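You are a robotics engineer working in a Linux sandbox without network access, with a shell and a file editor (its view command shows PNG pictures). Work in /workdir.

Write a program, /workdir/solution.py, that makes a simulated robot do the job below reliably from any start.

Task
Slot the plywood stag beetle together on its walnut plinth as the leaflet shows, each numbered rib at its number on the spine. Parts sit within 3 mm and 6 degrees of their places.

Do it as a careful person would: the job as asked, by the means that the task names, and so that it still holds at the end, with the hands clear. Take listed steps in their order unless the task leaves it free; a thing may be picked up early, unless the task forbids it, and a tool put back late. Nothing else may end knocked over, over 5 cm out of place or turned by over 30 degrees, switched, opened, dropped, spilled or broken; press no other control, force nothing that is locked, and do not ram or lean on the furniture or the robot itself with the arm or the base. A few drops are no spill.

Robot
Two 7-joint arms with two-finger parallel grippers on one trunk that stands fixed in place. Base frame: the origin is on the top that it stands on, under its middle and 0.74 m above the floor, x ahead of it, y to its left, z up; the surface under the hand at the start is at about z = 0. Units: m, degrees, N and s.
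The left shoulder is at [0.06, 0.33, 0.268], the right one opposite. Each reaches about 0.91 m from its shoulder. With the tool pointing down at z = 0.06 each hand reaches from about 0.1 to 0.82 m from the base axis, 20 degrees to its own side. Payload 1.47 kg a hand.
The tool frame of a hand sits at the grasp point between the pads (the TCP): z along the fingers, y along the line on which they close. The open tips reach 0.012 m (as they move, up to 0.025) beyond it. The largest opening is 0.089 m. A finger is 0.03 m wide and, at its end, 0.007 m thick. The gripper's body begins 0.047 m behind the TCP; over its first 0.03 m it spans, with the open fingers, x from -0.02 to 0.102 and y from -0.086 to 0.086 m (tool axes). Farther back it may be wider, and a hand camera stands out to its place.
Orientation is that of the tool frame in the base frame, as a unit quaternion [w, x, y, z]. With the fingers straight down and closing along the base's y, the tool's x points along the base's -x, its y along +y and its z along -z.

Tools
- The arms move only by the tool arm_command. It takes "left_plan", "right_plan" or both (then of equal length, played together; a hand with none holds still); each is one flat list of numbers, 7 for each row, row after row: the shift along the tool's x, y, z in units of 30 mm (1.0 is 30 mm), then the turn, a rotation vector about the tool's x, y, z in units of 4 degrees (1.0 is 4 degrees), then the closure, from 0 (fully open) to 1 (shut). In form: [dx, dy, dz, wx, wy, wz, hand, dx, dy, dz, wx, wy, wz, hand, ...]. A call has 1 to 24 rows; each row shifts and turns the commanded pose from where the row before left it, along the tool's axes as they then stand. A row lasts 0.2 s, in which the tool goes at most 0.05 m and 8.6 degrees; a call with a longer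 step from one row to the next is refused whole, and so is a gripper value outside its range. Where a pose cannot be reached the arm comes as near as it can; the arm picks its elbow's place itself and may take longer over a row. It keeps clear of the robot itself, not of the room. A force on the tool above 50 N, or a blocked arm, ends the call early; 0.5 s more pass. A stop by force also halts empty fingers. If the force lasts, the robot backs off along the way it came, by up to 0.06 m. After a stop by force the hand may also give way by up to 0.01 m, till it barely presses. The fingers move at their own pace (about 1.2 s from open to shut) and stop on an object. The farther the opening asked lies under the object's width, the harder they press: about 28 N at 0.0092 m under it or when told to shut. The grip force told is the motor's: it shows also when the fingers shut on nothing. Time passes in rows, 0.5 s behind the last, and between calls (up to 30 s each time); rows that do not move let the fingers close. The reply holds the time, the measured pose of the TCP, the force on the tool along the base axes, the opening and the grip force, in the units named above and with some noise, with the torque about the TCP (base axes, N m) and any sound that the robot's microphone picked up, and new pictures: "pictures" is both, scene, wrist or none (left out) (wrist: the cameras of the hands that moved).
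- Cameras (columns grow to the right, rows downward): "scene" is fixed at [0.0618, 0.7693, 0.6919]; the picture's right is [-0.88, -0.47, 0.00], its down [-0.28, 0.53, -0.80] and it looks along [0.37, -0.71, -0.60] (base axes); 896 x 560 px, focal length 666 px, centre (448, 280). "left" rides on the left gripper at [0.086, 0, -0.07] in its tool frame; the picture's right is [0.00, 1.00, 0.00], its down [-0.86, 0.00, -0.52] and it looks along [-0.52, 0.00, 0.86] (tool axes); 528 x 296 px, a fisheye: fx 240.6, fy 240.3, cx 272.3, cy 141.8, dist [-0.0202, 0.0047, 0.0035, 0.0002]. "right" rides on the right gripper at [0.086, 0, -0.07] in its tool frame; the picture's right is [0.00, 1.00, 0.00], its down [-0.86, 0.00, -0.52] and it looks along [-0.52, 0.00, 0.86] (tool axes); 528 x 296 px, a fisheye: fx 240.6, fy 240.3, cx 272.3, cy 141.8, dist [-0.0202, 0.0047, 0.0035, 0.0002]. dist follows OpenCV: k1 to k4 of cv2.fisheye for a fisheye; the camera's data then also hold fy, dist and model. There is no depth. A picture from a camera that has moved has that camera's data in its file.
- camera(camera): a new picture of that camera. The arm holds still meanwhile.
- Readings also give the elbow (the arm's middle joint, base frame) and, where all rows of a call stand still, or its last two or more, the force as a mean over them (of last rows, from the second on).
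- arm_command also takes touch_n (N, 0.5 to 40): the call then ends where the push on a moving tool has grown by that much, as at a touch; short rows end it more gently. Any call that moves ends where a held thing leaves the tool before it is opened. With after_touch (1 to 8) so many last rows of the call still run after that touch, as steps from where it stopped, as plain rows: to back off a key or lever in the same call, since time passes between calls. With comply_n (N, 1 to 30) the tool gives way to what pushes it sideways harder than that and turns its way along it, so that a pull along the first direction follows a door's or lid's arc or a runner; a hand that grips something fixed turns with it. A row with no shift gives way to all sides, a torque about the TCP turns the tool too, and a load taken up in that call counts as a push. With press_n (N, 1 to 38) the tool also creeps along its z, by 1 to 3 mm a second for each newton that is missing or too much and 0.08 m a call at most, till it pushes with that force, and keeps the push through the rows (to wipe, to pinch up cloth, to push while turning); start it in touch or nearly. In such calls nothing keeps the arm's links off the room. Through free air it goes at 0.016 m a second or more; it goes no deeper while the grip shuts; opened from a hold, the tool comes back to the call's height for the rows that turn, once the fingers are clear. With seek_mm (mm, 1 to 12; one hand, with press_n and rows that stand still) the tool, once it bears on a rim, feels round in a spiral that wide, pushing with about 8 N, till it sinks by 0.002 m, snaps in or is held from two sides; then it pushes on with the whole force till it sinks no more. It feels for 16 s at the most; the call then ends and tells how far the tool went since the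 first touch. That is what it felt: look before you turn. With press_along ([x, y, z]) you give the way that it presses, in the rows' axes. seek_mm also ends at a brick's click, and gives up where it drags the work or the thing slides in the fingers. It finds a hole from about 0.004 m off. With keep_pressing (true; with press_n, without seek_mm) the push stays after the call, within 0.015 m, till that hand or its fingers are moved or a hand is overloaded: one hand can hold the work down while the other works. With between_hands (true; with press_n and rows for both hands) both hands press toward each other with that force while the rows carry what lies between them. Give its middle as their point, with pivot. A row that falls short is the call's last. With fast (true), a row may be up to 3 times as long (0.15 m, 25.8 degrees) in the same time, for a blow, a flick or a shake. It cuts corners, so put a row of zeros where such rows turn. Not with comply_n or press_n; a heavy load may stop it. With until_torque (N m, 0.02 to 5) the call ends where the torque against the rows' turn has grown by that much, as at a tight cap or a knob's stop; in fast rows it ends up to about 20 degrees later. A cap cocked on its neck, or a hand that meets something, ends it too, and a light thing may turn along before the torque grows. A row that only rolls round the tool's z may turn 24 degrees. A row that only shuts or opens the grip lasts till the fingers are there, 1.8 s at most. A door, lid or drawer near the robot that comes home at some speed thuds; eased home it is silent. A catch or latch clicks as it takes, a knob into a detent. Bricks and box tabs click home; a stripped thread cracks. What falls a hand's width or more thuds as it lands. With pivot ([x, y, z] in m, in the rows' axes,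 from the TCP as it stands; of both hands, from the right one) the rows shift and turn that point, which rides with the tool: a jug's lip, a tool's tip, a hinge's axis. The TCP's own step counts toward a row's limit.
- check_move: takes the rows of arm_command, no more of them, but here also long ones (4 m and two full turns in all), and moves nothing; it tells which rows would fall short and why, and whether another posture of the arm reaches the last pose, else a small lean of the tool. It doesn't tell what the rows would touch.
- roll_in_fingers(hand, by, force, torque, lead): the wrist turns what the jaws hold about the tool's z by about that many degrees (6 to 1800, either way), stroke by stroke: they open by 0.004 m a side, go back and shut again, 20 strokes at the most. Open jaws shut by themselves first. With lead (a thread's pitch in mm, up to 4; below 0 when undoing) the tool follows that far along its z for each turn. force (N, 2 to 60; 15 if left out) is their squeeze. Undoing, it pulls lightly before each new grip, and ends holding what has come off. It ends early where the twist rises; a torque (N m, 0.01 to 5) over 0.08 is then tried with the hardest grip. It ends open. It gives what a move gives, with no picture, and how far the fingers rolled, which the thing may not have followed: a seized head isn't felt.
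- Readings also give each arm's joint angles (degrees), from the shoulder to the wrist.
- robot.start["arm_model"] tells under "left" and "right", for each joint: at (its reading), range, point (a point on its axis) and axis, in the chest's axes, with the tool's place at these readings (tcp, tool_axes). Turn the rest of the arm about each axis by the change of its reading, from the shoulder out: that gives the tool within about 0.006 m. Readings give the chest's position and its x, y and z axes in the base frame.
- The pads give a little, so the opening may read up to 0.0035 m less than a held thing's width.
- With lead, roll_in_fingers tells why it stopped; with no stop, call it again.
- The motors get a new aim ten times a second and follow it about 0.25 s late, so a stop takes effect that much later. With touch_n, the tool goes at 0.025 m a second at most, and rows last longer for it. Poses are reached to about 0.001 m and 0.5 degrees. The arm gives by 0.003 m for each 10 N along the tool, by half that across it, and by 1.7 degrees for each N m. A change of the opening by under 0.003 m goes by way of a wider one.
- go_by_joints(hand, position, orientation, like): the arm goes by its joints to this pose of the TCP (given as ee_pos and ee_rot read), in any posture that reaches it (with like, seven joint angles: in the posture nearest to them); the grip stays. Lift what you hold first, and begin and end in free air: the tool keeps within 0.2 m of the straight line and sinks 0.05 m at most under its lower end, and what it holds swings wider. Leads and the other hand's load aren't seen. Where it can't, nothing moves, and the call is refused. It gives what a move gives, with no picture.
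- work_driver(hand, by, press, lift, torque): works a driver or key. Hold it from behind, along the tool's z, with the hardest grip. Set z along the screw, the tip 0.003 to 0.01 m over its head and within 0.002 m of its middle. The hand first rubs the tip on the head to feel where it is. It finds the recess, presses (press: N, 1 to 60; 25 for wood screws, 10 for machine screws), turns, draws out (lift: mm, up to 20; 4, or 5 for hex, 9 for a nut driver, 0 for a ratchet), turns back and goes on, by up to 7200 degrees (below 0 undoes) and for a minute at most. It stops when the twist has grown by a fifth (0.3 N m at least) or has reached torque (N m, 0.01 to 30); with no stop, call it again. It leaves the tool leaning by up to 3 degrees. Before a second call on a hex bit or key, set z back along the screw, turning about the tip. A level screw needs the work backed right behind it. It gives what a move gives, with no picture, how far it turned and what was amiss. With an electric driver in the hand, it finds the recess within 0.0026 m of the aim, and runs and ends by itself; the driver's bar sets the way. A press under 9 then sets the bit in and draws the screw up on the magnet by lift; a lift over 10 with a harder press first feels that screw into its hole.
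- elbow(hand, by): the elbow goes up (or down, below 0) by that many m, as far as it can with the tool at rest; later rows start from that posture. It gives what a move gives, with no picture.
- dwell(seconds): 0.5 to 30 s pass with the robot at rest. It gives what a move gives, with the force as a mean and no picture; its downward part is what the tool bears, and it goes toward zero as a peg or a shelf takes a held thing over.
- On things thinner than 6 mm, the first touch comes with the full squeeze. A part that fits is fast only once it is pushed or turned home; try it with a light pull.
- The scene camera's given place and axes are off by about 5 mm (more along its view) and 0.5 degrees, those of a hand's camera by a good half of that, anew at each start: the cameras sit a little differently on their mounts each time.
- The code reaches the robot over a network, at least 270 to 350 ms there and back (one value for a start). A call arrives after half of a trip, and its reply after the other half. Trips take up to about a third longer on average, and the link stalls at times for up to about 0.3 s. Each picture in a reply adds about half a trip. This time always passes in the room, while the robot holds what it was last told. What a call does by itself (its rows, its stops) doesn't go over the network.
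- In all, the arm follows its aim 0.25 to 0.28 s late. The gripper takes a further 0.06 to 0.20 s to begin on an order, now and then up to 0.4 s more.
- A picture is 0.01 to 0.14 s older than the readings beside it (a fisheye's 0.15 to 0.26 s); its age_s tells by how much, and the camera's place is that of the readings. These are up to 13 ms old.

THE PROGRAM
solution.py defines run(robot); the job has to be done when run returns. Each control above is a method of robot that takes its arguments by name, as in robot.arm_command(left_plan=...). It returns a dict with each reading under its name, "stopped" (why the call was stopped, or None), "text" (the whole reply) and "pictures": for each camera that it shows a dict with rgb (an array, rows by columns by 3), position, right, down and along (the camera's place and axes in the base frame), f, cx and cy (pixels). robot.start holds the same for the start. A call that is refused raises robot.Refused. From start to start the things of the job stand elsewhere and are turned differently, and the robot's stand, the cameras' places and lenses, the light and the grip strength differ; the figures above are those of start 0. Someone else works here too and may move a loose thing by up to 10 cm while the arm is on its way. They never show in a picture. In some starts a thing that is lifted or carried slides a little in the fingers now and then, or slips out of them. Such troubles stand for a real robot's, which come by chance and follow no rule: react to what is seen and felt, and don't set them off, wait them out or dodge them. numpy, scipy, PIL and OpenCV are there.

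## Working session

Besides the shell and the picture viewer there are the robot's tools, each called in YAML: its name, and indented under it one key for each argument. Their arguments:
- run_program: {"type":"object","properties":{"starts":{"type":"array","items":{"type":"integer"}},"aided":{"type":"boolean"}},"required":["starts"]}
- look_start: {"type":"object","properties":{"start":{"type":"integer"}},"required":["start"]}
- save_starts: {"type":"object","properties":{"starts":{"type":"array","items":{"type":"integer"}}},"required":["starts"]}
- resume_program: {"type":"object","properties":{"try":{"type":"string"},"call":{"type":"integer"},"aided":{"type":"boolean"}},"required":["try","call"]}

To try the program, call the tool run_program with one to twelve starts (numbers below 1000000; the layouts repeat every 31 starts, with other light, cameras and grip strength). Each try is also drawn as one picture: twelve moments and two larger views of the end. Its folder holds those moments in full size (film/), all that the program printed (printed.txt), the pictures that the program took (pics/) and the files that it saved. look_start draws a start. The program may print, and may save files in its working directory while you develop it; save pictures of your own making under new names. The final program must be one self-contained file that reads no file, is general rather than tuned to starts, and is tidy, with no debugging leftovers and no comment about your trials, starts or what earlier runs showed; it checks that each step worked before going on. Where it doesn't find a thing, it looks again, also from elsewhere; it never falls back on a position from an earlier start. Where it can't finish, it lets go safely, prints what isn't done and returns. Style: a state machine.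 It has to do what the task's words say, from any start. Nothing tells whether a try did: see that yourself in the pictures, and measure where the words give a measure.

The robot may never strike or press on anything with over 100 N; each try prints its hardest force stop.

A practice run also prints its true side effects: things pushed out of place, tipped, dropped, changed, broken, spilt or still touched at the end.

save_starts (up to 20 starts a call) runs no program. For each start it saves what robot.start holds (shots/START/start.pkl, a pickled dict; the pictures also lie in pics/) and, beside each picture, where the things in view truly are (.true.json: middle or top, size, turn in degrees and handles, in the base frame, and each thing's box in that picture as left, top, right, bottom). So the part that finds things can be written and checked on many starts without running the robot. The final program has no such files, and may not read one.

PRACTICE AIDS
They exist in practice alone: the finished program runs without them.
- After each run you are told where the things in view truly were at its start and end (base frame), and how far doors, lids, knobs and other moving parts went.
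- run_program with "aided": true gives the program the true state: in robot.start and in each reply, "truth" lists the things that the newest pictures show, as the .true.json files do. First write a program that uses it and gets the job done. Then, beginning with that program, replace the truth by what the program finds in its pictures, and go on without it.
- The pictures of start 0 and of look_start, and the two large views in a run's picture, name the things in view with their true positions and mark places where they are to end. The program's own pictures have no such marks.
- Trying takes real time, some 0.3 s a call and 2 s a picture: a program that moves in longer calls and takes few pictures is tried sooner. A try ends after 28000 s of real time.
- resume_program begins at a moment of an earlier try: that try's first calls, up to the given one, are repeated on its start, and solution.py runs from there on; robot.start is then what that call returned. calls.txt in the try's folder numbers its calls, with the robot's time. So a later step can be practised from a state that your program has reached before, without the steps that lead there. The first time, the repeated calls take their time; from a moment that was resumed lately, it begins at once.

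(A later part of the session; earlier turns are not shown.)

```bash
cd /workdir; cat src/h_scout.py src/i_plan.py
```

```text
# ---------------------------------------------------------------- looking around

ROUGHLY = (5, 5, 2, 0, 0, 3)   # uncertainties: mm along and degrees about a thing's axes
SLID = (3, 3, 0, 0, 0, 1)
RESTING = (5, 5, 0, 0, 0, 10)
MOUNTED = (3.5, 3, 3.5, 0.3, 0.3, 0.3)
IN_SLOT = (0.5, 0.3, 0.2, 2, 0.3, 0.3)
AS_GRIPPED = (0.4, 0.2, 0.4, 0.3, 0.7, 0.3)
IN_FINGERS = (2, 0.2, 2, 0.5, 3, 0.5)
SLIPPED = (2.5, 0.2, 2.5, 0.5, 5, 0.5)
IN_MODEL = (0.6, 0.6, 0.3, 0.8, 0.4, 0.3)
ANYHOW = (1.5, 1.5, 3, 2, 2, 2)
ASKEW = (2, 2, 3, 5, 5, 3)
# where the left hand looks for an overview, as x, y, azimuth, elevation; the right hand mirrors it
LOOKOUTS = (230, 110, 140, 85), (490, 170, 180, 98), (530, 440, 180, 98), (300, 520, 180, 98), (130, 600, 250, 90)


def sights(distances, azimuths, elevations, slack=(0, 20, -20, 40, -40)):
    """Ways of looking, (cost, distance, azimuth, elevation); earlier distances and elevations are preferred."""
    return [(near + low + abs(off) / 25, distance, azimuth + off, elevation)
            for near, distance in enumerate(distances) for low, elevation in enumerate(elevations)
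            for azimuth in azimuths for off in slack]


class Scout:
    """Finds the things on the table."""

    def __init__(self, kit, arms):
        self.kit, self.arms = kit, arms
        self.views, self.rounds, self.calibrated = [], 0, False

    def survey(self):
        self.overview()
        self.find_furniture()
        if not self.calibrated:
            self.calibrate(self.views + self.circle_plinth(12))
            self.calibrated = True
        for part in reversed(self.kit.parts):
            if part.local is None and not any(self.find_seated(part, seat) for seat in part.haunts):
                self.find_loose(part)

    def fit(self, views, thing, uncertainty, reaches=(6, 2)):
        """Fits a thing, with what it carries, from where it is believed to be."""
        return Fit(views, self.kit.things(), self.kit.stack(thing), {thing: uncertainty}).run(reaches)

    def confirm(self, views, thing):
        """Makes sure that a thing on the table has stayed where it was, and refines its pose."""
        fit = self.fit(views, thing, SLID)
        if fit.denies(thing, 0.62):
            fit.undo()
            raise Lost(thing)

    def find_in_fingers(self, views, part, trust):
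        """Fits a held part anew, where the views speak for that by more than the trust in its believed pose."""
        believed, middle = part.local, shift(*apply(part.local, part.middle))
        unmoved = self.fit(views, part, AS_GRIPPED, (2,))
        unmoved.undo()
        best = self.fit(views, part, IN_FINGERS, (6, 3, 2))
        if best.denies(part, 0.8) and not part.glossy:
            slides = [shift(*-drop * part.parent.pose[2, :3] * (1, 0, 1)) @ middle @ turn(y=angle) @ inverse(middle) @ believed
                      for drop in (2, 7, 12, 17) for angle in (0, 8, -8, 17, -17)]
            self.settle(views, part, slides, SLIPPED)
            slid = self.fit(views, part, IN_FINGERS, (2, 2))
            best = slid if slid.beats(best, 0.4) else best
        best.place(best.value)
        if not best.beats(unmoved, trust):
            part.local = believed

    def sits_well(self, views, part):
        """Whether a part shows just where its seat should hold it."""
        believed = part.pose @ shift(*part.middle)
        fit = Fit(views, self.kit.things(), [part], {part: ANYHOW}).run((8, 3, 2))
        distance, angle = separation(believed, part.pose @ shift(*part.middle))
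        fit.undo()
        if fit.denies(part, 0.4):
            raise Lost(part)
        return distance < 2.7 and angle < 5.5

    def watch(self, stance, part):
        """The other hand's picture, if it can take one, of a held part and of the place where it is to go."""
        arm = stance.arm
        keep_clear = arm.balls([arm.joints, stance.joints])
        target = (apply(stance.pose, part.middle) + part.centre) / 2
        azimuths = heading(stance.pose) + np.array([90, -90])
        try:
            return [arm.other.look(target, sights((190, 240, 300), azimuths, (25, 38, 50), range(-60, 61, 15)), keep_clear)]
        except NoWay:
            return []

    def overview(self):
        """New pictures of the whole table, from other places than the last time."""
        nearer, aside = 40 - 40 * cos(137 * self.rounds), 70 * sin(137 * self.rounds)
        self.views, self.rounds = [], self.rounds + 1
        for arm, (x, y, azimuth, elevation) in itertools.product(self.arms, LOOKOUTS):
            with suppress(NoWay):
                self.views.append(arm.look((x - nearer, y * arm.side + aside, 0),
                                           sights([430], [azimuth * arm.side], [elevation, elevation - 10])))
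        if len(self.views) < len(LOOKOUTS):
            raise Trouble("the table cannot be overlooked")

    def arms_for(self, target):
        """The arms, the one first for which the target lies better."""
        return sorted(self.arms, key=lambda arm: abs(math.dist(target[:2], arm.linkage.shoulder[:2]) - 380))

    def settle(self, views, thing, poses, uncertainty, reaches=(6, 2)):
        """Fits a thing, with what it carries, from each pose on its carrier. Leaves it at the best fit."""
        fits = []
        for pose in poses:
            thing.local = pose
            fits.append(self.fit(views, thing, uncertainty, reaches))
        best = max(fits, key=Fit.evidence)
        best.place(best.value)
        return best

    def find_slab(self, slab, kind):
        """Finds a rack or the plinth in the overview."""
        if slab.known:
            with suppress(Lost):
                return self.confirm(self.views, slab)
        before, fits = slab.local, []
        for pose in Chart(self.views, []).rectangles(kind, slab, 2):
            view = min(self.views, key=lambda view: view.off_centre(pose[:3, 3]))
            fits.append(self.settle([view], slab, [pose @ turn(z=angle) for angle in (0, 90, 180, 270)], ROUGHLY))
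        best = max(fits, key=Fit.support, default=None)
        if best is None or best.support() < 0.5:
            slab.local = before
            raise Trouble(f"the {slab.name} is not to be seen")
        best.place(best.value)
        slab.local[2, 3] = 0

    def find_furniture(self):
        kit = self.kit
        for slab, kind in ((kit.plinth, is_walnut), (kit.racks[0], is_ply), (kit.racks[1], is_ply)):
            self.find_slab(slab, kind)
        self.calibrate(self.views)
        if not kit.leaflet.known:
            feet = Chart(self.views, kit.things()).leaflet_foot()
            if not feet or self.settle(self.views, kit.leaflet, feet, (6, 15, 0, 0, 0, 2), (14, 4, 2)).support() < 0.35:
                kit.leaflet.local = None
                raise Trouble("the leaflet is not to be seen")
            kit.extinguisher.local = shift(y=kit.leaflet.pose[1, 3])

    def calibrate(self, views):
        """Fits where the cameras sit on the hands together with the plinth and the racks."""
        slabs = [self.kit.plinth, *self.kit.racks]
        free = {**dict.fromkeys(slabs, SLID), **{arm.camera: MOUNTED for arm in self.arms if not self.calibrated}}
        return Fit(views, self.kit.things(), slabs, free).run((8, 3, 2))

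    @staticmethod
    def circle(arm, centre):
        """Close pictures of a point from as many of three sides as the arm gets to."""
        views, bearing = [], math.degrees(math.atan2(*(centre - arm.linkage.shoulder)[1::-1]))
        for side, elevations in ((100, (55, 65)), (180, (85, 95)), (-100, (55, 65))):
            with suppress(NoWay):
                views.append(arm.look(centre, sights((220, 270), [bearing + side], elevations)))
        return views

    def circle_plinth(self, height):
        return [view for arm in self.arms[::-1] for view in self.circle(arm, apply(self.kit.plinth.pose, (0, 0, height)))]

    def close_views(self, centre):
        """Pictures of a point from close by, eked out with the overview where too few can be had."""
        views = []
        for arm in self.arms_for(centre):
            views += self.circle(arm, centre) if len(views) < 3 else []
        return views + sorted(self.views, key=lambda view: view.off_centre(centre))[:max(3 - len(views), 0)]

    def find_seated(self, part, seat):
        """Looks for a part in a seat, where it may also sit askew or too high."""
        views = self.close_views(apply(seat.pose, part.middle))
        part.sit(seat)
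        with suppress(Lost):
            if self.sits_well(views, part) and self.fit(views, part, IN_SLOT, (3, 2)).support(part) > 0.5:
                return True
        raised = [shift(z=share * seat.stroke) @ seat.place for share in (0, 0.25, 0.5, 0.75, 1)]
        part.done = False
        if self.settle(views, part, raised, ASKEW, (8, 3, 2)).support(part) < 0.6:
            part.local = None
        return part.known

    def recognise(self, views, part, spot):
        """The pose in which the views show a loose part near a spot, if they do."""
        things, part.parent = self.kit.things(), None
        if part.glossy:
            near = np.linalg.norm(GRID - spot[:2], axis=-1) < 50
            poses = [shift(*place) @ rest for surface in LEVELS
                     for place in Chart(views, things, surface).spots(part, near, 1) for rest in part.rests]
            found = poses and self.settle(views, part, poses, RESTING, (7, 3, 2)).evidence() > 5
        else:
            askew = self.settle(views, part, Hunt(views, things, part, spot).poses(), ASKEW, (4, 2, 2))
            pose, square = part.pose, self.settle(views, part, [levelled(part)], RESTING, (3, 2))
            best = askew if askew.beats(square, 0.15 if part.distance(pose, part.pose) > 2.5 else 0.6) else square
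            best.place(best.value)
            found = best.evidence() > 45
        pose, part.local = part.local, None
        return pose if found else None

    def likely_spots(self, part):
        """Where a part was last, and where the overview shows patches of its colour."""
        likelihood, lost = (np.abs(GRID[..., 1] - self.kit.leaflet.pose[1, 3]) < 620) & (GRID[..., 0] > -70), part.last_spot
        if lost is not None:
            likelihood = likelihood * (1 + 2 * np.exp(-(np.linalg.norm(GRID - lost, axis=-1) / 150) ** 2))
            yield np.r_[lost, 16]
        for surface in [TABLE] if lost is None else LEVELS:
            yield from Chart(self.views, self.kit.things(), surface).spots(part, likelihood, 4 if surface == TABLE else 2)

    def find_loose(self, part):
        """Looks closely at the likely spots, and once more where the part turns up far aside."""
        for spot in self.likely_spots(part):
            pose = self.recognise(self.close_views(spot), part, spot)
            if pose is not None and math.dist(spot, apply(pose, part.middle)) > 40:
                spot = apply(pose, part.middle)
                pose = self.recognise(self.close_views(spot), part, spot)
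            if pose is not None:
                return part.found_loose(pose)
        raise Trouble(f"the {part.name} is not to be seen")
# ---------------------------------------------------------------- choosing hands and grasps

LIFTS = (60, 0), (38, 4)   # how far over a part the hand pauses to look at it, and the cost of that
DETOUR = 15   # the cost of a change of grasp


class Stance(namedtuple("Stance", "cost arm grasp pose gap joints back seat taker", defaults=[None] * 8)):
    """An arm at a part that has this pose: the hand's opening, the posture, and the shift by which it draws back.

    When the arm gives the part up there, a seat takes it or the other arm in the taker's stance.
    """

    @property
    def tool(self):
        return self.pose @ self.grasp.tool

    def plus(self, cost):
        return self._replace(cost=self.cost + cost)

    def __bool__(self):
        return bool(self.cost < np.inf)

    def __lt__(self, other):
        return self.cost < other.cost


NO_STANCE = Stance(np.inf)


def both_ways(grasps):
    """Each grasp with the camera on either side, the best first; better where the camera overlooks the part."""
    tools = [(grasp, grasp.tool @ turn(z=flip)) for grasp in grasps for flip in (0, 180)]
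    return sorted((grasp._replace(tool=tool, cost=grasp.cost + 0.7 * (tool[0, 3] * tool[0, 0] > 10))
                   for grasp, tool in tools), key=lambda grasp: grasp.cost)


def opening(grasp, spare):
    return min(grasp.width + spare, 88)


def fit_together(giving, taking):
    """Whether two hands can have these grasps at once, and come and go along their fingers."""
    if giving.tool[:3, 2] @ taking.tool[:3, 2] > 0.55:
        return False
    points = apply(giving.tool, hand_points(opening(giving, 10)))
    points = np.vstack([points + distance * way for distance in (0, 15, 30)
                        for way in (taking.tool[:3, 2], -giving.tool[:3, 2])])
    return hand_distance(taking.tool, opening(taking, 10), points) > 2.5


def meeting_poses(arm, giving, taking):
    """Poses of a part in the air, at which each of the two hands comes from about its own side."""
    backs = -giving.tool[:3, 2], -taking.tool[:3, 2]
    up, left = unit(backs[0] + backs[1]), unit(backs[0] - backs[1]) * arm.side
    level = np.eye(4)
    level[:3, :3] = np.cross(left, up), left, up
    return [shift(340, 0, 260) @ turn(z=yaw) @ turn(x=roll) @ turn(y=pitch) @ level
            for yaw in (0, 30, -30) for roll in (0, 25, -25) for pitch in (0, -35)]


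class Planner:
    """Finds stances. An "onward" function tells the best way for an arm to be rid of a part in a grasp."""

    def __init__(self, kit, arms):
        self.kit, self.arms = kit, arms
        self.failures = []   # stances that did not work

    def doubt(self, arm, tool):
        return sum(6 for failed in self.failures if failed.arm is arm and max(separation(failed.tool, tool)) < 8)

    def tightness(self, part, tool, gap):
        """The cost of the hand's nearness to other things. A part that is held already may make do with less room."""
        clearance = hand_clearance(tool, gap, self.kit.resting(part))
        return 4 / max(clearance, 0.3) if clearance > (-1.5 if part.held else 0.5) else np.inf

    def stance(self, arm, part, grasp, pose, spares, lift):
        """The best way for an arm to have this grasp on a part at this pose, or at one that looks the same.

        spares are the amounts by which the hand may be opened wider there, the most welcome first.
        """
        best = NO_STANCE
        for twin in (pose @ symmetry for symmetry in part.turns):
            tool, cost, gap = twin @ grasp.tool, np.inf, 0
            for rank, wider in enumerate(opening(grasp, spare) for spare in spares):
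                if tool[2, 2] < 0.1 and rank + 0.6 < min(cost, best.cost):
                    cost, gap = min((cost, gap), (rank + self.tightness(part, tool, wider) + self.doubt(arm, tool), wider))
            if cost < best.cost:
                back = shift(*lift * way_out(tool))
                joints, awkward = arm.posture(tool, back)
                best = min(best, Stance(cost + awkward, arm, grasp, twin, gap, joints, back))
        return best

    def pick(self, part, pose, onward):
        """The best stance in which to take a part from this pose, the cost of going on included."""
        best = NO_STANCE
        for (lift, cost), grasp, arm in itertools.product(LIFTS, both_ways(part.grasps), self.arms):
            if cost + grasp.cost + 2 < best.cost:
                stance = self.stance(arm, part, grasp, pose, (14, 10, 6), lift).plus(cost + grasp.cost)
                if stance < best:
                    best = min(best, stance.plus(onward(arm, part, grasp).cost))
        return best

    def to_seat(self, seats, arm, part, grasp):
        """Into the best of these seats, each given with the cost of getting from there to the goal."""
        best = NO_STANCE
        for cost, seat in seats:
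            if cost < best.cost:
                stance = self.stance(arm, part, grasp, seat.pose, (7, 5), seat.stroke + 15)
                best = min(best, stance.plus(cost)._replace(seat=seat))
        return best

    def to_other_hand(self, takings, arm, part, giving):
        """To the other arm, in the best of its grasps, each given with the cost of going on from it."""
        best = NO_STANCE
        for (cost, taking), symmetry in itertools.product(takings[arm.other], part.turns):
            twin = taking._replace(tool=symmetry @ taking.tool)
            if cost + 5 < best.cost and fit_together(giving, twin):
                for pose in meeting_poses(arm, giving, twin):
                    giver, taker = self.in_the_air(arm, giving, pose), self.in_the_air(arm.other, twin, pose)
                    if giver and taker:
                        best = min(best, giver.plus(taker.cost + cost)._replace(taker=taker))
        return best

    def in_the_air(self, arm, grasp, pose):
        tool = pose @ grasp.tool
        back = shift(*-90 * tool[:3, 2])
        joints, awkward = arm.posture(tool, back)
        return Stance(awkward + self.doubt(arm, tool), arm, grasp, pose, opening(grasp, 10), joints, back)

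    def stands(self, part, earlier):
        """The vacant stands, each with the cost of getting from it to the goal once the earlier parts are in."""
        vacant, onward = [seat for seat in part.stands if self.kit.vacant(part, seat)], partial(self.to_seat, [(0, part.goal)])
        with self.kit.imagining(earlier):
            costs = [DETOUR + self.pick(part, seat.pose, onward).cost for seat in vacant]
        return sorted(zip(costs, vacant), key=lambda stand: stand[0])

    def onwards(self, part, earlier):
        """Ever more roundabout onward functions. With earlier parts still to be placed, none leads to the goal."""
        seats = [] if earlier else [(0, part.goal)]
        yield partial(self.to_seat, seats)
        seats = seats + self.stands(part, earlier)
        yield partial(self.to_seat, seats)
        takings = {arm: sorted(((DETOUR + grasp.cost + self.to_seat(seats, arm, part, grasp).cost, grasp)
                                for grasp in both_ways(part.grasps)), key=lambda taking: taking[0])
                   for arm in self.arms}
        yield partial(self.to_other_hand, takings)

    def first_good(self, part, earlier, plan):
        """The best of what plan makes of the onward functions, trying no more of them than is worth while."""
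        best = NO_STANCE
        for number, onward in enumerate(self.onwards(part, earlier), 1):
            best = min(best, plan(onward))
            if best.cost < 8 + number * DETOUR:
                break
        return best

    def take(self, part, earlier):
        return self.first_good(part, earlier, partial(self.pick, part, part.pose))

    def give(self, part, grasp, earlier):
        return self.first_good(part, earlier, lambda onward: onward(part.parent, part, grasp))

    def shut_in(self, part, count):
        """Whether a part could hardly be moved any more once so many of the earlier parts are in their places."""
        earlier = self.kit.earlier(part)
        with self.kit.imagining(earlier[:count]):
            stance = self.take(part, earlier[count:])
            return not stance or hand_clearance(stance.tool, stance.gap, earlier[:count]) < 1.5

    def to_table(self, part, grasp):
        """Onto a free spot of the table."""
        plinth = self.kit.plinth
        spots = [shift(x, y) for x in (250, 350, 450) for y in range(-500, 501, 100)]
        seats = [(0, Seat(plinth, inverse(plinth.pose) @ spot, 20)) for spot in spots if self.kit.room_for(part, spot)]
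        return self.to_seat(seats, part.parent, part, grasp)

    def within_reach(self, part):
        """Whether a hand can get at a part's goal when its turn comes."""
        with self.kit.imagining(self.kit.earlier(part)):
            return any(self.to_seat([(0, part.goal)], arm, part, grasp)
                       for grasp in both_ways(part.grasps) for arm in self.arms)

    def plinth_shift(self):
        """A small shift of the plinth along itself, if some goal is within reach only that way."""
        plinth, before = self.kit.plinth, self.kit.plinth.local
        ways = [distance * before[:2, 0] for distance in (0, 43, -43)]
        for way in ways:
            plinth.local = shift(*way) @ before
            fine = all(map(self.within_reach, self.kit.todo()[1:]))
            plinth.local = before
            if fine and (not way.any() or self.kit.room_for(plinth, shift(*way) @ before)):
                return way
        return ways[0]
```

```bash
cd /workdir; cat src/d_vision.py; cat dev/rec.py dev/e41.py dev/v.py; cat dev/off.py dev/t9.py
```

```text
# ---------------------------------------------------------------- cameras and model fitting

CAMERA_MOUNT = shift(86, 0, -70) @ turn(y=-31.1) @ turn(z=90)
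LENS_ANGLE = 1.06   # radians from the axis within which the fisheye shows a picture
HUE = 1.6 * (np.eye(3) - 1 / 3)   # takes the grey, and with it the shadows on the table, out of a colour


def post(pose, width, height):
    return pose, Thing("post", [lying([rectangle(0, 0, width, width, width / 2.1)], 0, height, UNKNOWN, UNKNOWN, 30)])


POSTS = [*(post(shift(*foot), 126, 340) for foot in FEET), post(shift(), 120, 110), post(shift(22) @ turn(y=-12), 60, 700)]


@lru_cache(None)
def hand_shape(gap):
    """The hand, a little enlarged, as something that hides things from a camera."""
    return Thing("hand", [lying([rectangle(*(low + high)[:2] / 2, *(high - low)[:2] + (4, 1))],
                                low[2], high[2] + 2, None, None) for low, high in hand_boxes(gap)[:-1]])


class View:
    """A hand camera's picture, with where both hands were when it was taken."""

    def __init__(self, arm, picture, hands):
        self.arm, self.tool, self.hands = arm, arm.pose, hands
        self.image = picture["rgb"].astype(np.float32)
        self.focal = np.array([picture["f"], picture["fy"]])
        self.centre = np.array([picture["cx"], picture["cy"]])
        self.distortion = np.r_[picture["dist"][::-1], 1]

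    @property
    def pose(self):
        return self.tool @ self.arm.camera.local

    def project(self, points):
        seen = apply(inverse(self.pose), points)
        radius = np.hypot(seen[..., 0], seen[..., 1]) + 1e-9
        angle = np.minimum(np.arctan2(radius, seen[..., 2]), 1.5)
        scale = angle * np.polyval(self.distortion, angle ** 2) / radius
        return seen[..., :2] * scale[..., None] * self.focal + self.centre

    def rays(self, pixels):
        flat = (pixels - self.centre) / self.focal
        bent = np.linalg.norm(flat, axis=-1, keepdims=True) + 1e-9
        angle = bent
        for _ in range(3):
            angle = bent / np.polyval(self.distortion, angle ** 2)
        return np.concatenate([flat / bent * np.sin(angle), np.cos(angle)], -1) @ self.pose[:3, :3].T

    def shows(self, pixels, margin=3, widest=LENS_ANGLE):
        """Which pixels lie in the lens's circle and above the gripper's body."""
        angle = np.linalg.norm((pixels - self.centre) / self.focal, axis=-1)
        last = np.array(self.image.shape[1::-1]) - (1, 24) - margin
        return (angle < widest) & (pixels > margin).all(-1) & (pixels < last).all(-1)

    def off_centre(self, point):
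        """How many pixels a point lies from where the camera sees best."""
        return np.linalg.norm(self.project(point) - self.centre + (0, 40))

    def colours(self, pixels):
        pixels = pixels.astype(np.float32)
        return cv2.remap(self.image, pixels[..., 0], pixels[..., 1], cv2.INTER_CUBIC, borderMode=cv2.BORDER_REPLICATE)

    def render(self, pixels, things):
        """What the pixels should show: distance and colour (NaN on the hands, UNKNOWN off the table)."""
        origin, rays = self.pose[:3, 3], self.rays(pixels.reshape(-1, 2))
        depth = np.full(len(rays), np.inf)
        colour = np.where(rays[:, 2:] < -0.3, TABLE, UNKNOWN).astype(float)
        robot = [(tool, hand_shape(round(gap))) for tool, gap in self.hands] + POSTS
        for pose, thing in [(thing.pose, thing) for thing in things] + robot:
            toward = apply(pose, thing.middle) - origin
            near = np.flatnonzero(toward @ toward - np.maximum(rays @ toward, 0) ** 2 < thing.radius ** 2)
            for prism in thing.prisms if len(near) else ():
                into = inverse(pose @ prism.frame)
                index, distance, on_face = prism.cast(apply(into, origin), rays[near] @ into[:3, :3].T)
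                nearer = distance < depth[near[index]]
                index = near[index[nearer]]
                depth[index] = distance[nearer]
                face = PLY if prism.face == SHADED_PLY and abs(into[2, 2]) > 0.7 else prism.face
                colour[index] = np.where(on_face[nearer, None], face, prism.rim) if face else np.nan
        return depth.reshape(pixels.shape[:-1]), colour.reshape(*pixels.shape[:-1], 3)


class Edges:
    """A thing's visible edge points in one view, each with how well the picture matches across the edge."""

    STEP, SPAN = 0.5, 6   # a profile has 2 * SPAN + 1 samples, STEP pixels apart

    def __init__(self, view, thing, things, reach):
        self.view, self.thing = view, thing
        contour, tangents = thing.contour(apply(inverse(thing.pose), view.pose[:3, 3]))
        points = apply(thing.pose, contour)
        pixels = view.project(points)
        along = view.project(points + tangents @ thing.pose[:3, :3].T) - pixels
        distance = np.linalg.norm(points - view.pose[:3, 3], axis=1)
        keep = np.flatnonzero(view.shows(pixels, 5) & (np.linalg.norm(along, axis=1) * distance > 60))
        keep = keep[view.render(pixels[keep], things)[0] > distance[keep] - 0.7]
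        normals = unit(along[keep])[:, ::-1] * (1, -1)
        expected = view.render(self.across(pixels[keep], normals, 4 * self.SPAN + 1.5, self.STEP / 4), things)[1]
        unknown = (expected[..., 2] == UNKNOWN[2]).any(1)
        middle = expected.shape[1] // 2
        contrast = np.linalg.norm(expected[:, middle + 1] - expected[:, middle - 2], axis=1)
        usable = (contrast > 35) & ~np.isnan(expected).any((1, 2))
        keep = keep[usable]
        self.points, self.pixels, self.normals = contour[keep], pixels[keep], normals[usable]
        self.reach = round(reach / self.STEP)
        self.scores = np.zeros((0, 2 * self.reach + 1))
        if len(keep):
            expected = expected[usable].reshape(len(keep), -1, 4, 3).mean(2)
            seen = view.colours(self.across(self.pixels, self.normals, self.SPAN + self.reach, self.STEP))
            self.scores = self.correlate(expected @ HUE, seen @ HUE, np.zeros(len(keep), bool))
            if not thing.glossy:
                self.scores = np.maximum(self.scores, self.correlate(expected, seen, unknown[usable]))

    @staticmethod
    def across(pixels, normals, count, step):
        return pixels[:, None] + normals[:, None] * (np.arange(-count, count + 0.1) * step)[:, None]

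    @staticmethod
    def correlate(expected, seen, unknown):
        """Normalised correlation of the colour slopes; against an unknown background, of either sign."""
        pattern = np.diff(cv2.GaussianBlur(expected, (9, 1), 1.5, borderType=cv2.BORDER_REPLICATE), axis=1)
        pattern[unknown] = pattern[unknown].mean(2, keepdims=True)
        strength = np.sqrt((pattern ** 2).sum((1, 2)))[:, None]
        windows = np.lib.stride_tricks.sliding_window_view(np.diff(seen, axis=1), pattern.shape[1], axis=1)
        channels = np.einsum("nsck,nkc->nsc", windows, pattern)
        product = np.where(unknown[:, None], np.sqrt(3 * (channels ** 2).sum(2)), channels.sum(2))
        floor = np.where(unknown[:, None], 6, 3 + 0.12 * strength)
        return product / strength / np.sqrt((windows ** 2).sum((2, 3)) + floor ** 2)

    def offsets(self):
        """How far the edges have moved across themselves since the profiles were taken, in pixels."""
        return ((self.view.project(apply(self.thing.pose, self.points)) - self.pixels) * self.normals).sum(1)


class Fit:
    """Moves the free things (or cameras) until the edges of the watched things match the views.

    free maps each to its uncertainty: shifts along and turns about axes through its middle, which are
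    its own if another thing carries it, and else those of the table or the hand.
    """

    def __init__(self, views, things, watched, free):
        self.views, self.things, self.watched = views, things, watched
        self.origins = {body: body.local for body in free}
        self.sigma = np.concatenate(list(free.values())).astype(float)
        self.axes = np.flatnonzero(self.sigma)
        self.value = np.zeros(len(self.axes))   # in units of the uncertainty
        self.agreement = {}

    def place(self, value):
        twists = np.zeros(len(self.sigma))
        twists[self.axes] = value * self.sigma[self.axes]
        for (body, origin), twist in zip(self.origins.items(), twists.reshape(-1, 6)):
            frame = origin @ shift(*body.middle)
            frame = frame if isinstance(body.parent, Thing) else shift(*frame[:3, 3])
            body.local = frame @ shift(*twist[:3]) @ turn(*twist[3:]) @ inverse(frame) @ origin

    def undo(self):
        self.place(0 * self.value)

    def run(self, reaches=(6, 2)):
        for number, reach in enumerate(reaches):
            edges = [Edges(view, thing, self.things, reach) for view in self.views for thing in self.watched]
            scores = np.vstack([e.scores for e in edges])
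            owners = np.repeat([self.watched.index(e.thing) for e in edges], [len(e.scores) for e in edges])
            slopes = np.zeros((len(scores), len(self.axes)))
            for axis, nudge in enumerate(0.01 * np.eye(len(self.axes))):
                self.place(self.value + nudge)
                slopes[:, axis] = np.concatenate([e.offsets() for e in edges]) / 0.01
            step = self.search(scores, slopes) if number == 0 and reach > 2 else 0 * self.value
            step, matched = self.polish(scores, slopes, step)
            self.value = self.value + step
            self.place(self.value)
            self.agreement = {thing: matched[owners == k] for k, thing in enumerate(self.watched)}
        return self

    def search(self, scores, slopes):
        """The step with the best total score, by ever finer random sampling."""
        random, best = np.random.default_rng(0), 0 * self.value
        rows = np.arange(0, len(scores), 1 + len(scores) // 400)
        if not len(rows):
            return best
        for spread, blur in ((1.2, 2.5), (0.5, 1.5), (0.2, 1), (0.07, 0.5)):
            merit = cv2.GaussianBlur(np.clip(scores[rows], 0, 1) ** 2, (13, 1), blur)
            merit = np.pad(merit, ((0, 0), (1, 1)), constant_values=0.05)
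            trials = np.vstack([best, best + spread * random.standard_normal((1500, len(best)))])
            columns = np.rint(trials @ slopes[rows].T / Edges.STEP).astype(int) + merit.shape[1] // 2
            total = merit[np.arange(len(rows)), np.clip(columns, 0, merit.shape[1] - 1)].mean(1)
            best = trials[np.argmax(total - 0.003 * ((trials + self.value) ** 2).sum(1))]
        return best

    def polish(self, scores, slopes, step):
        """Robust least squares on the nearest peaks of the scores; also tells which edges then match."""
        before, peak, after = scores[:, :-2], scores[:, 1:-1], scores[:, 2:]
        columns = np.arange(peak.shape[1]) - peak.shape[1] // 2
        places = (columns + 0.5 * (after - before) / np.maximum(2 * peak - before - after, 1e-6)) * Edges.STEP
        places = np.where((peak > before) & (peak >= after) & (peak > 0.5), places, 99)
        rows = np.arange(len(scores))
        for tolerance in (1.5, 1.0, 0.6, 0.5, 0.5):
            misses = places - (slopes @ step)[:, None]
            nearest = np.abs(misses).argmin(1)
            miss = misses[rows, nearest]
            weight = peak[rows, nearest] ** 2 / (1 + (miss / tolerance) ** 2) ** 2 * (np.abs(miss) < 3)
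            normal = slopes.T @ (weight[:, None] * slopes) + np.eye(len(step))
            step = step + np.linalg.solve(normal, slopes.T @ (weight * miss) - self.value - step)
        return step, np.abs(miss) < 1

    def support(self, *things):
        """The share of these things' expected edges that the views really show."""
        matched = np.concatenate([self.agreement[thing] for thing in things or self.watched])
        return matched.sum() / (len(matched) + 2)

    def denies(self, thing, share):
        """Whether clearly less than this share of a thing's expected edges shows."""
        matched = self.agreement[thing]
        return matched.sum() + 2 < share * len(matched)

    def evidence(self):
        """The edges that show, less a penalty for those that should and do not."""
        matched = np.concatenate(list(self.agreement.values()))
        return matched.sum() - 1.5 * (~matched).sum()

    def beats(self, other, margin):
        """Whether this is a good fit, and better than another by a margin for each edge."""
        edges = sum(map(len, self.agreement.values()))
        return self.support() > 0.66 and self.evidence() > other.evidence() + margin * (edges + 18)




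# ---- dev only: recorder
import pickle, time, traceback
np.set_printoptions(suppress=True, precision=2, linewidth=200)
VIEWS = []
_view_init = View.__init__
def _rec_init(self, arm, picture, hands):
    _view_init(self, arm, picture, hands)
    k = arm.kit
    state = {t.name: (getattr(t.parent, 'name', None), t.local) for t in (k.plinth, *k.racks, k.leaflet, *k.parts)}
    VIEWS.append(dict(picture={n: picture[n] for n in ('rgb', 'f', 'fy', 'cx', 'cy', 'dist')}, hand=arm.name, hands=hands, tag=TAG[0], state=state,
                      cams={a.name: a.camera.local for a in (arm, arm.other)}, truth=LAST[0].get('truth'), call=CALLS[0]))
View.__init__ = _rec_init
TAG = ['']; LAST = [None]; CALLS = [0]; LOG = open('log.txt', 'w')
_call = Arm.call
def _rec_call(self, control, **a):
    try:
        r = _call(self, control, **a)
    except self.robot.Refused as e:
        print('   REFUSED', control, e, a, file=LOG, flush=True); raise
    LAST[0] = r; CALLS[0] += 1
    extra = [l for l in r['text'].split('\n') if not l.startswith(('left_', 'right_', 'chest', 'time', 'left joints', 'right joints', 'picture'))]
    opts = {k: v for k, v in a.items() if k in ('touch_n', 'press_n', 'seek_mm', 'comply_n', 'pictures')}
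    print('   #%d t=%.0f %s %s %s at' % (CALLS[0], r['time'], self.name[0], 'go' if control[0] == 'g' else 'r%d' % (len(a.get(self.name + '_plan', [])) // 7), opts or ''),
          self.pose[:3, 3].round(1), 'err', ((self.pose - self.aim)[:3, 3] if control[0] != 'g' else self.pose[:3, 3] - 1000 * np.array(a['position'])).round(1),
          'F', self.force.round(1), *(['rot', rotation_vector(self.pose @ inverse(AIM[0])).round(2)] if 'touch_n' in a and AIM else []), 'gap %.1f' % self.gap, self.joints.round() if control[0] == 'g' else '', *extra, file=LOG, flush=True)
    return r
Arm.call = _rec_call
AIM = []
_lower = Arm.lower
def _rec_lower(self, target, *a):
    AIM.append(target)
    try: return _lower(self, target, *a)
    finally: AIM.clear()
Arm.lower = _rec_lower
def dump():
    pickle.dump(VIEWS, open('views.pkl', 'wb'))
_fit_run = Fit.run
def _rec_run(self, *a, **k):
    _fit_run(self, *a, **k)
    if not QUIET[0]:
        moved = ['%s %s' % (getattr(b, 'name', 'cam'), (np.r_[apply(inverse(o) @ b.local, b.middle) - b.middle, rotation_vector(inverse(o) @ b.local)]).round(1)) for b, o in self.origins.items()]
        print('     fit v%d' % (len(VIEWS) - 1), '%.2f' % self.support(), '|', *moved, '|', *['%s %d/%d' % (t.name, m.sum(), len(m)) for t, m in self.agreement.items() if t in self.origins], file=LOG, flush=True)
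    return self
Fit.run = _rec_run
QUIET = [0]
_settle = Scout.settle
def _rec_settle(self, views, thing, *a, **k):
    QUIET[0] = 1
    try: f = _settle(self, views, thing, *a, **k)
    finally: QUIET[0] = 0
    if len(views) < 3 or f.evidence() > 0:
        print('     settle v%d' % (len(VIEWS) - 1), thing.name, len(views), '%.2f %.0f' % (f.support(), f.evidence()), thing.pose[:3, 3].round(1), rotation_vector(thing.pose).round(), file=LOG, flush=True)
    return f
Scout.settle = _rec_settle
def _traced(name):
    f = getattr(Job, name)
    def g(self, *a, **k):
        TAG[0] = '%s %s' % (name, self.part.name if self.part else '')
        print('==', TAG[0], file=LOG, flush=True)
        return f(self, *a, **k)
    g.__name__ = name
    setattr(Job, name, g)
for _n in ('survey', 'pick', 'carry', 'insert', 'choose', 'verify', 'recover', 'align', 'release', 'search', 'hand_over', 'finish', 'approach', 'grip', 'review', 'give_up', 'draw_plinth'):
    if hasattr(Job, _n): _traced(_n)
_run = run
def run(robot):
    try: _run(robot)
    finally: dump()

# dev: lets some parts fall once, to try the recovery
_grip=Job.grip; DROPPED=set(); RNG=[]
def grip(self):
    arm=self.stance.arm; nxt=_grip(self); p=self.part
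    if not RNG: RNG.append(np.random.default_rng(int(1e4*abs(arm.robot.start['left_ee_pos'][0]+arm.robot.start['right_ee_pos'][1]))))
    rng=RNG[0]
    if nxt==self.carry and p.name not in DROPPED:
        DROPPED.add(p.name)
        if rng.random()<(0.8 if 'rail' in p.name else 0.12 if 'rib' in p.name else 0.3):
            a=rng.uniform(0,6.3); far=rng.choice([0,5,12,25])
            arm.move((shift(far*np.cos(a),far*np.sin(a),rng.choice([5,30,50]))@arm.aim@turn(x=rng.normal(0,7),y=rng.normal(0,8)),15))
            print('DROP',p.name,'call',CALLS[0],'view',len(VIEWS)); arm.set_gap(self.grasp.width+5); arm.set_gap(0)
    return nxt
Job.grip=grip
_found=Part.found_loose
def found(self,pose):
    _found(self,pose); print('  found',self.name,self.centre.round(),'tilt %.0f'%np.degrees(np.arccos(np.clip(self.pose[2,2],-1,1))),'view',len(VIEWS))
Part.found_loose=found
"""python dev/v.py RUN START:VIEW[:thing][:stateview] ... -> pics/v.png  (overlay, state as at the given later view)"""
exec(open('/workdir/dev/off.py').read())
import os
run=sys.argv[1]; ims=[]; labs=[]; C={}
for a in sys.argv[2:]:
    s,v,*r=a.split(':'); v=int(v)
    if s not in C: C[s]=views_of(run,s,True)[0]
    V=C[s]; kit=Kit(); w=V[int(r[1])] if len(r)>1 else V[v]; N=restore(kit,w)
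    name=r[0] if r and r[0] else V[v].tag.split(' ',1)[1]
    if name=='-': ims.append(255*(V[v].image/255)**0.7)
    else: ims.append(overlay(V[v],[N[name]],kit.things(),int(os.environ.get('Z',3)),(528,296)))
    labs.append('%s v%d %s %s'%(s,v,V[v].arm.name,V[v].tag))
sheet(ims,int(os.environ.get('C',3)),'v',labs)
"""offline helpers: loads src/*.py into one namespace"""
import glob,sys,pickle,time
sys.path.insert(0,'/workdir/dev'); sys.path.insert(0,'/workdir')
for f in sorted(glob.glob('/workdir/src/*.py')): exec(compile(open(f).read(),f,'exec'))
from PIL import Image
np.set_printoptions(suppress=True,precision=2,linewidth=200)
def sheet(ims,cols,name,labels=None):
    h=max(i.shape[0] for i in ims);w=max(i.shape[1] for i in ims)
    rows=-(-len(ims)//cols);o=np.zeros((h*rows,w*cols,3),np.uint8)
    for k,i in enumerate(ims):
        i=np.ascontiguousarray(np.clip(i,0,255).astype(np.uint8))
        if i.ndim==2: i=np.dstack([i]*3)
        if labels: cv2.putText(i,str(labels[k]),(4,14),0,0.5,(0,255,255),1)
        o[k//cols*h:k//cols*h+i.shape[0],k%cols*w:k%cols*w+i.shape[1]]=i
    Image.fromarray(o).save('/workdir/pics/'+name+'.png')
class Obj:
    known=True; middle=np.zeros(3)
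    def __init__(s,**k): s.__dict__.update(k)
def read_pose(r,h):
    q=r[h+'_ee_rot'];T=np.eye(4);T[:3,:3]=Rotation.from_quat([*q[1:],q[0]]).as_matrix();T[:3,3]=np.array(r[h+'_ee_pos'])*1000;return T
CAM0={'left':Obj(local=CAMERA_MOUNT@shift(-2.5,-0.55,2.7)@turn(-0.12,0.09,0.06)),'right':Obj(local=CAMERA_MOUNT@shift(-1.22,0.65,-6.7)@turn(0.13,-0.12,-0.26))}
def mkview(p,cams=CAM0):
    h=p['hand'];r=p['read'];T=read_pose(r,h)
    T[:3,:3]=Rotation.from_matrix(np.array([p['right'],p['down'],p['along']]).T@CAMERA_MOUNT[:3,:3].T).as_matrix()
    v=View(Obj(pose=T,camera=cams[h],side=h),p,[(read_pose(r,s),r[s+'_grip_width']*1000) for s in('left','right')]); v.read=r; v.tag=p.get('tag'); return v
def load(run): return pickle.load(open(glob.glob(f'/workdir/runs/{run}*/shots.pkl')[0],'rb'))
def overlay(v,watched,things,scale=3,crop=None,gam=0.7):
    im=cv2.resize(255*(v.image/255)**gam,None,fx=scale,fy=scale,interpolation=cv2.INTER_CUBIC).clip(0,255).astype(np.uint8)
    P=[]
    for t in watched:
        e=Edges(v,t,things,2); P+=list(v.project(apply(t.pose,t.points)))
        for p,s in zip(e.pixels,e.scores):
            k=s.argmax();c=(0,255,0) if s[k]>0.5 and abs(k-4)<=1 else (0,120,255) if s[k]>0.5 else (255,0,255)
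            cv2.circle(im,tuple(int(x) for x in np.round(((p+0.5)*scale-0.5)*16)),20,c,-1,cv2.LINE_AA,4)
    if crop:
        c=(np.min(P,0)+np.max(P,0))/2*scale; x=int(np.clip(c[0]-crop[0]/2,0,im.shape[1]-crop[0]));y=int(np.clip(c[1]-crop[1]/2,0,im.shape[0]-crop[1]))
        im=im[y:y+crop[1],x:x+crop[0]]
    return im
def rendered(v,things):
    px=np.stack(np.meshgrid(np.arange(528.),np.arange(296.)),-1); return np.nan_to_num(v.render(px,things)[1])
def vec(T): return np.r_[T[:3,3],rotation_vector(T)]
def views_of(run,start,calibrated=False):
    V=pickle.load(open(f'/workdir/runs/{run}_start{start}/views.pkl','rb')); cams={h:Camera(1) for h in('left','right')}; out=[]
    for d in V:
        v=View(Obj(pose=d['hands'][0][0],camera=cams[d['hand']],name=d['hand']),d['picture'],d['hands']); v.tag=d['tag']; v.rec=d; out.append(v)
    if calibrated:
        for h in cams: cams[h].local=shift(*V[-1]['cams'][h][:3,3])@turn(*rotation_vector(V[-1]['cams'][h]))
    return out,cams
def restore(kit,v):
    """the kit as believed when the view was taken"""
    N={t.name:t for t in (kit.plinth,*kit.racks,kit.leaflet,*kit.parts)}
    o='left' if v.arm.name=='right' else 'right'
    N[v.arm.name]=v.arm; N[o]=Obj(pose=v.hands[1][0],name=o)
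    for n,(p,l) in v.rec['state'].items(): N[n].parent=N.get(p); N[n].local=l
    return N
exec(open('/workdir/dev/off.py').read())
LAY=pickle.load(open('dev/lay31.pkl','rb'))
def setup(s):
    job=Job(Obj(start=pickle.load(open(f'shots/{s}/start.pkl','rb')))); kit=job.kit
    for t in (kit.plinth,*kit.racks,kit.leaflet,kit.neck,*kit.eyes): t.local=LAY[s][t.name]
    if kit.leaflet.local is None: kit.leaflet.local=shift(530 if kit.racks[0].local[0,3]>340 else 481,np.mean([r.local[1,3] for r in kit.racks]))
    kit.extinguisher.local=shift(y=kit.leaflet.local[1,3])
    for e,x in zip(kit.eyes,(50,95)):
        if e.local is None: e.parent,e.local=kit.racks[1],shift(x,5,11)
    return job,kit
def setup_run(run,s,v):
    """job with the state believed at view v of a run"""
    job=Job(Obj(start=pickle.load(open(f'shots/{s%31}/start.pkl','rb')))); kit=job.kit
    V=views_of(run,s,True)[0]; restore(kit,V[v])
    for p in kit.parts: p.done=p.parent is p.goal.base
    return job,kit,V
```

```bash
cd /workdir; grep -n -i "eye" runs/024_start27/log.txt | tail -70 | cut -c1-260
```

```text
1788:     fit v293 0.31 | left eye [ 0.  0.  0.  0. -0.  0.] | left eye 8/24
1789:     fit v293 0.42 | left eye [ 0.  -0.6  1.3  0.2  0.   0. ] | left eye 10/22
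1790:== insert left eye
1793:== release left eye
1796:== verify left eye
1800:     fit v295 0.96 | left eye [ 0.3  0.3 -0.6 -0.   0.  -0. ] | left eye 44/44
1801:== choose left eye
1802:== approach right eye
1808:     fit v296 0.92 | right eye [-0.4  0.7  0.   0.   0.  -0. ] | right eye 24/24
1809:== grip right eye
1813:== carry right eye
1814:== recover right eye
1815:== survey right eye
1817:== recover right eye
1818:== survey right eye
1856:     settle v312 right eye 3 0.90 64 [346.1  24.3   0. ] [ 0.  0. -0.]
1857:== choose right eye
1858:== approach right eye
1862:     fit v313 0.79 | right eye [ 0.2 -0.8  0.   0.   0.   0. ] | right eye 15/17
1863:== grip right eye
1867:== carry right eye
1873:== align right eye
1880:     fit v315 0.56 | right eye [-0.  -0.1 -0.1  0.  -0.   0. ] | right eye 19/32
1881:     fit v315 0.54 | right eye [-0.  -0.1 -0.4  0.3 -0.   0. ] | right eye 19/33
1882:== insert right eye
1920:== recover right eye
1921:== carry right eye
1925:== align right eye
1931:     fit v317 0.50 | right eye [-0.  -0.1 -0.   0.  -0.   0. ] | right eye 15/28
1932:     fit v317 0.48 | right eye [ 0.  -0.3 -0.1  0.1  0.   0. ] | right eye 15/29
1933:== insert right eye
1971:== recover right eye
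1972:== carry right eye
1976:== align right eye
1982:     fit v319 0.47 | right eye [-0.  -0.1 -0.   0.  -0.   0. ] | right eye 16/32
1983:     fit v319 0.47 | right eye [ 0.  -0.5  0.1  0.2 -0.   0. ] | right eye 16/32
1984:== insert right eye
2022:== recover right eye
2023:== carry right eye
2030:== align right eye
2036:     fit v321 0.23 | right eye [-0.  0.  0.  0.  0. -0.] | right eye 7/28
2037:     fit v321 0.44 | right eye [ 0.  -0.9 -0.5  0.1  0.   0. ] | right eye 14/30
2038:== insert right eye
2089:== recover right eye
2090:== carry right eye
2094:== align right eye
2100:     fit v323 0.35 | right eye [-0.  -0.1 -0.   0.   0.   0. ] | right eye 9/24
2101:     fit v323 0.69 | right eye [ 0.  -0.9 -0.4  0.   0.  -0. ] | right eye 18/24
2102:== insert right eye
2141:== recover right eye
2142:== carry right eye
2148:== align right eye
2154:     fit v325 0.59 | right eye [-0.  0.  0. -0. -0.  0.] | right eye 16/25
2155:     fit v325 0.69 | right eye [-0.  -0.3  0.5 -0.  -0.   0. ] | right eye 18/24
2156:== insert right eye
2197:== recover right eye
2198:== carry right eye
2204:== align right eye
2210:     fit v327 0.68 | right eye [ 0. -0. -0.  0.  0. -0.] | right eye 15/20
2211:     fit v327 0.65 | right eye [ 0.   0.  -0.1  0.3  0.  -0. ] | right eye 15/21
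2212:== insert right eye
2251:== recover right eye
2252:== carry right eye
2259:== align right eye
2265:     fit v329 0.55 | right eye [ 0.  -0.1 -0.1  0.  -0.  -0. ] | right eye 11/18
2266:     fit v329 0.60 | right eye [ 0.  -0.  -0.5  0.1 -0.  -0. ] | right eye 12/18
2267:== insert right eye
2305:== recover right eye
2306:== give_up right eye
2323:== finish right eye
```

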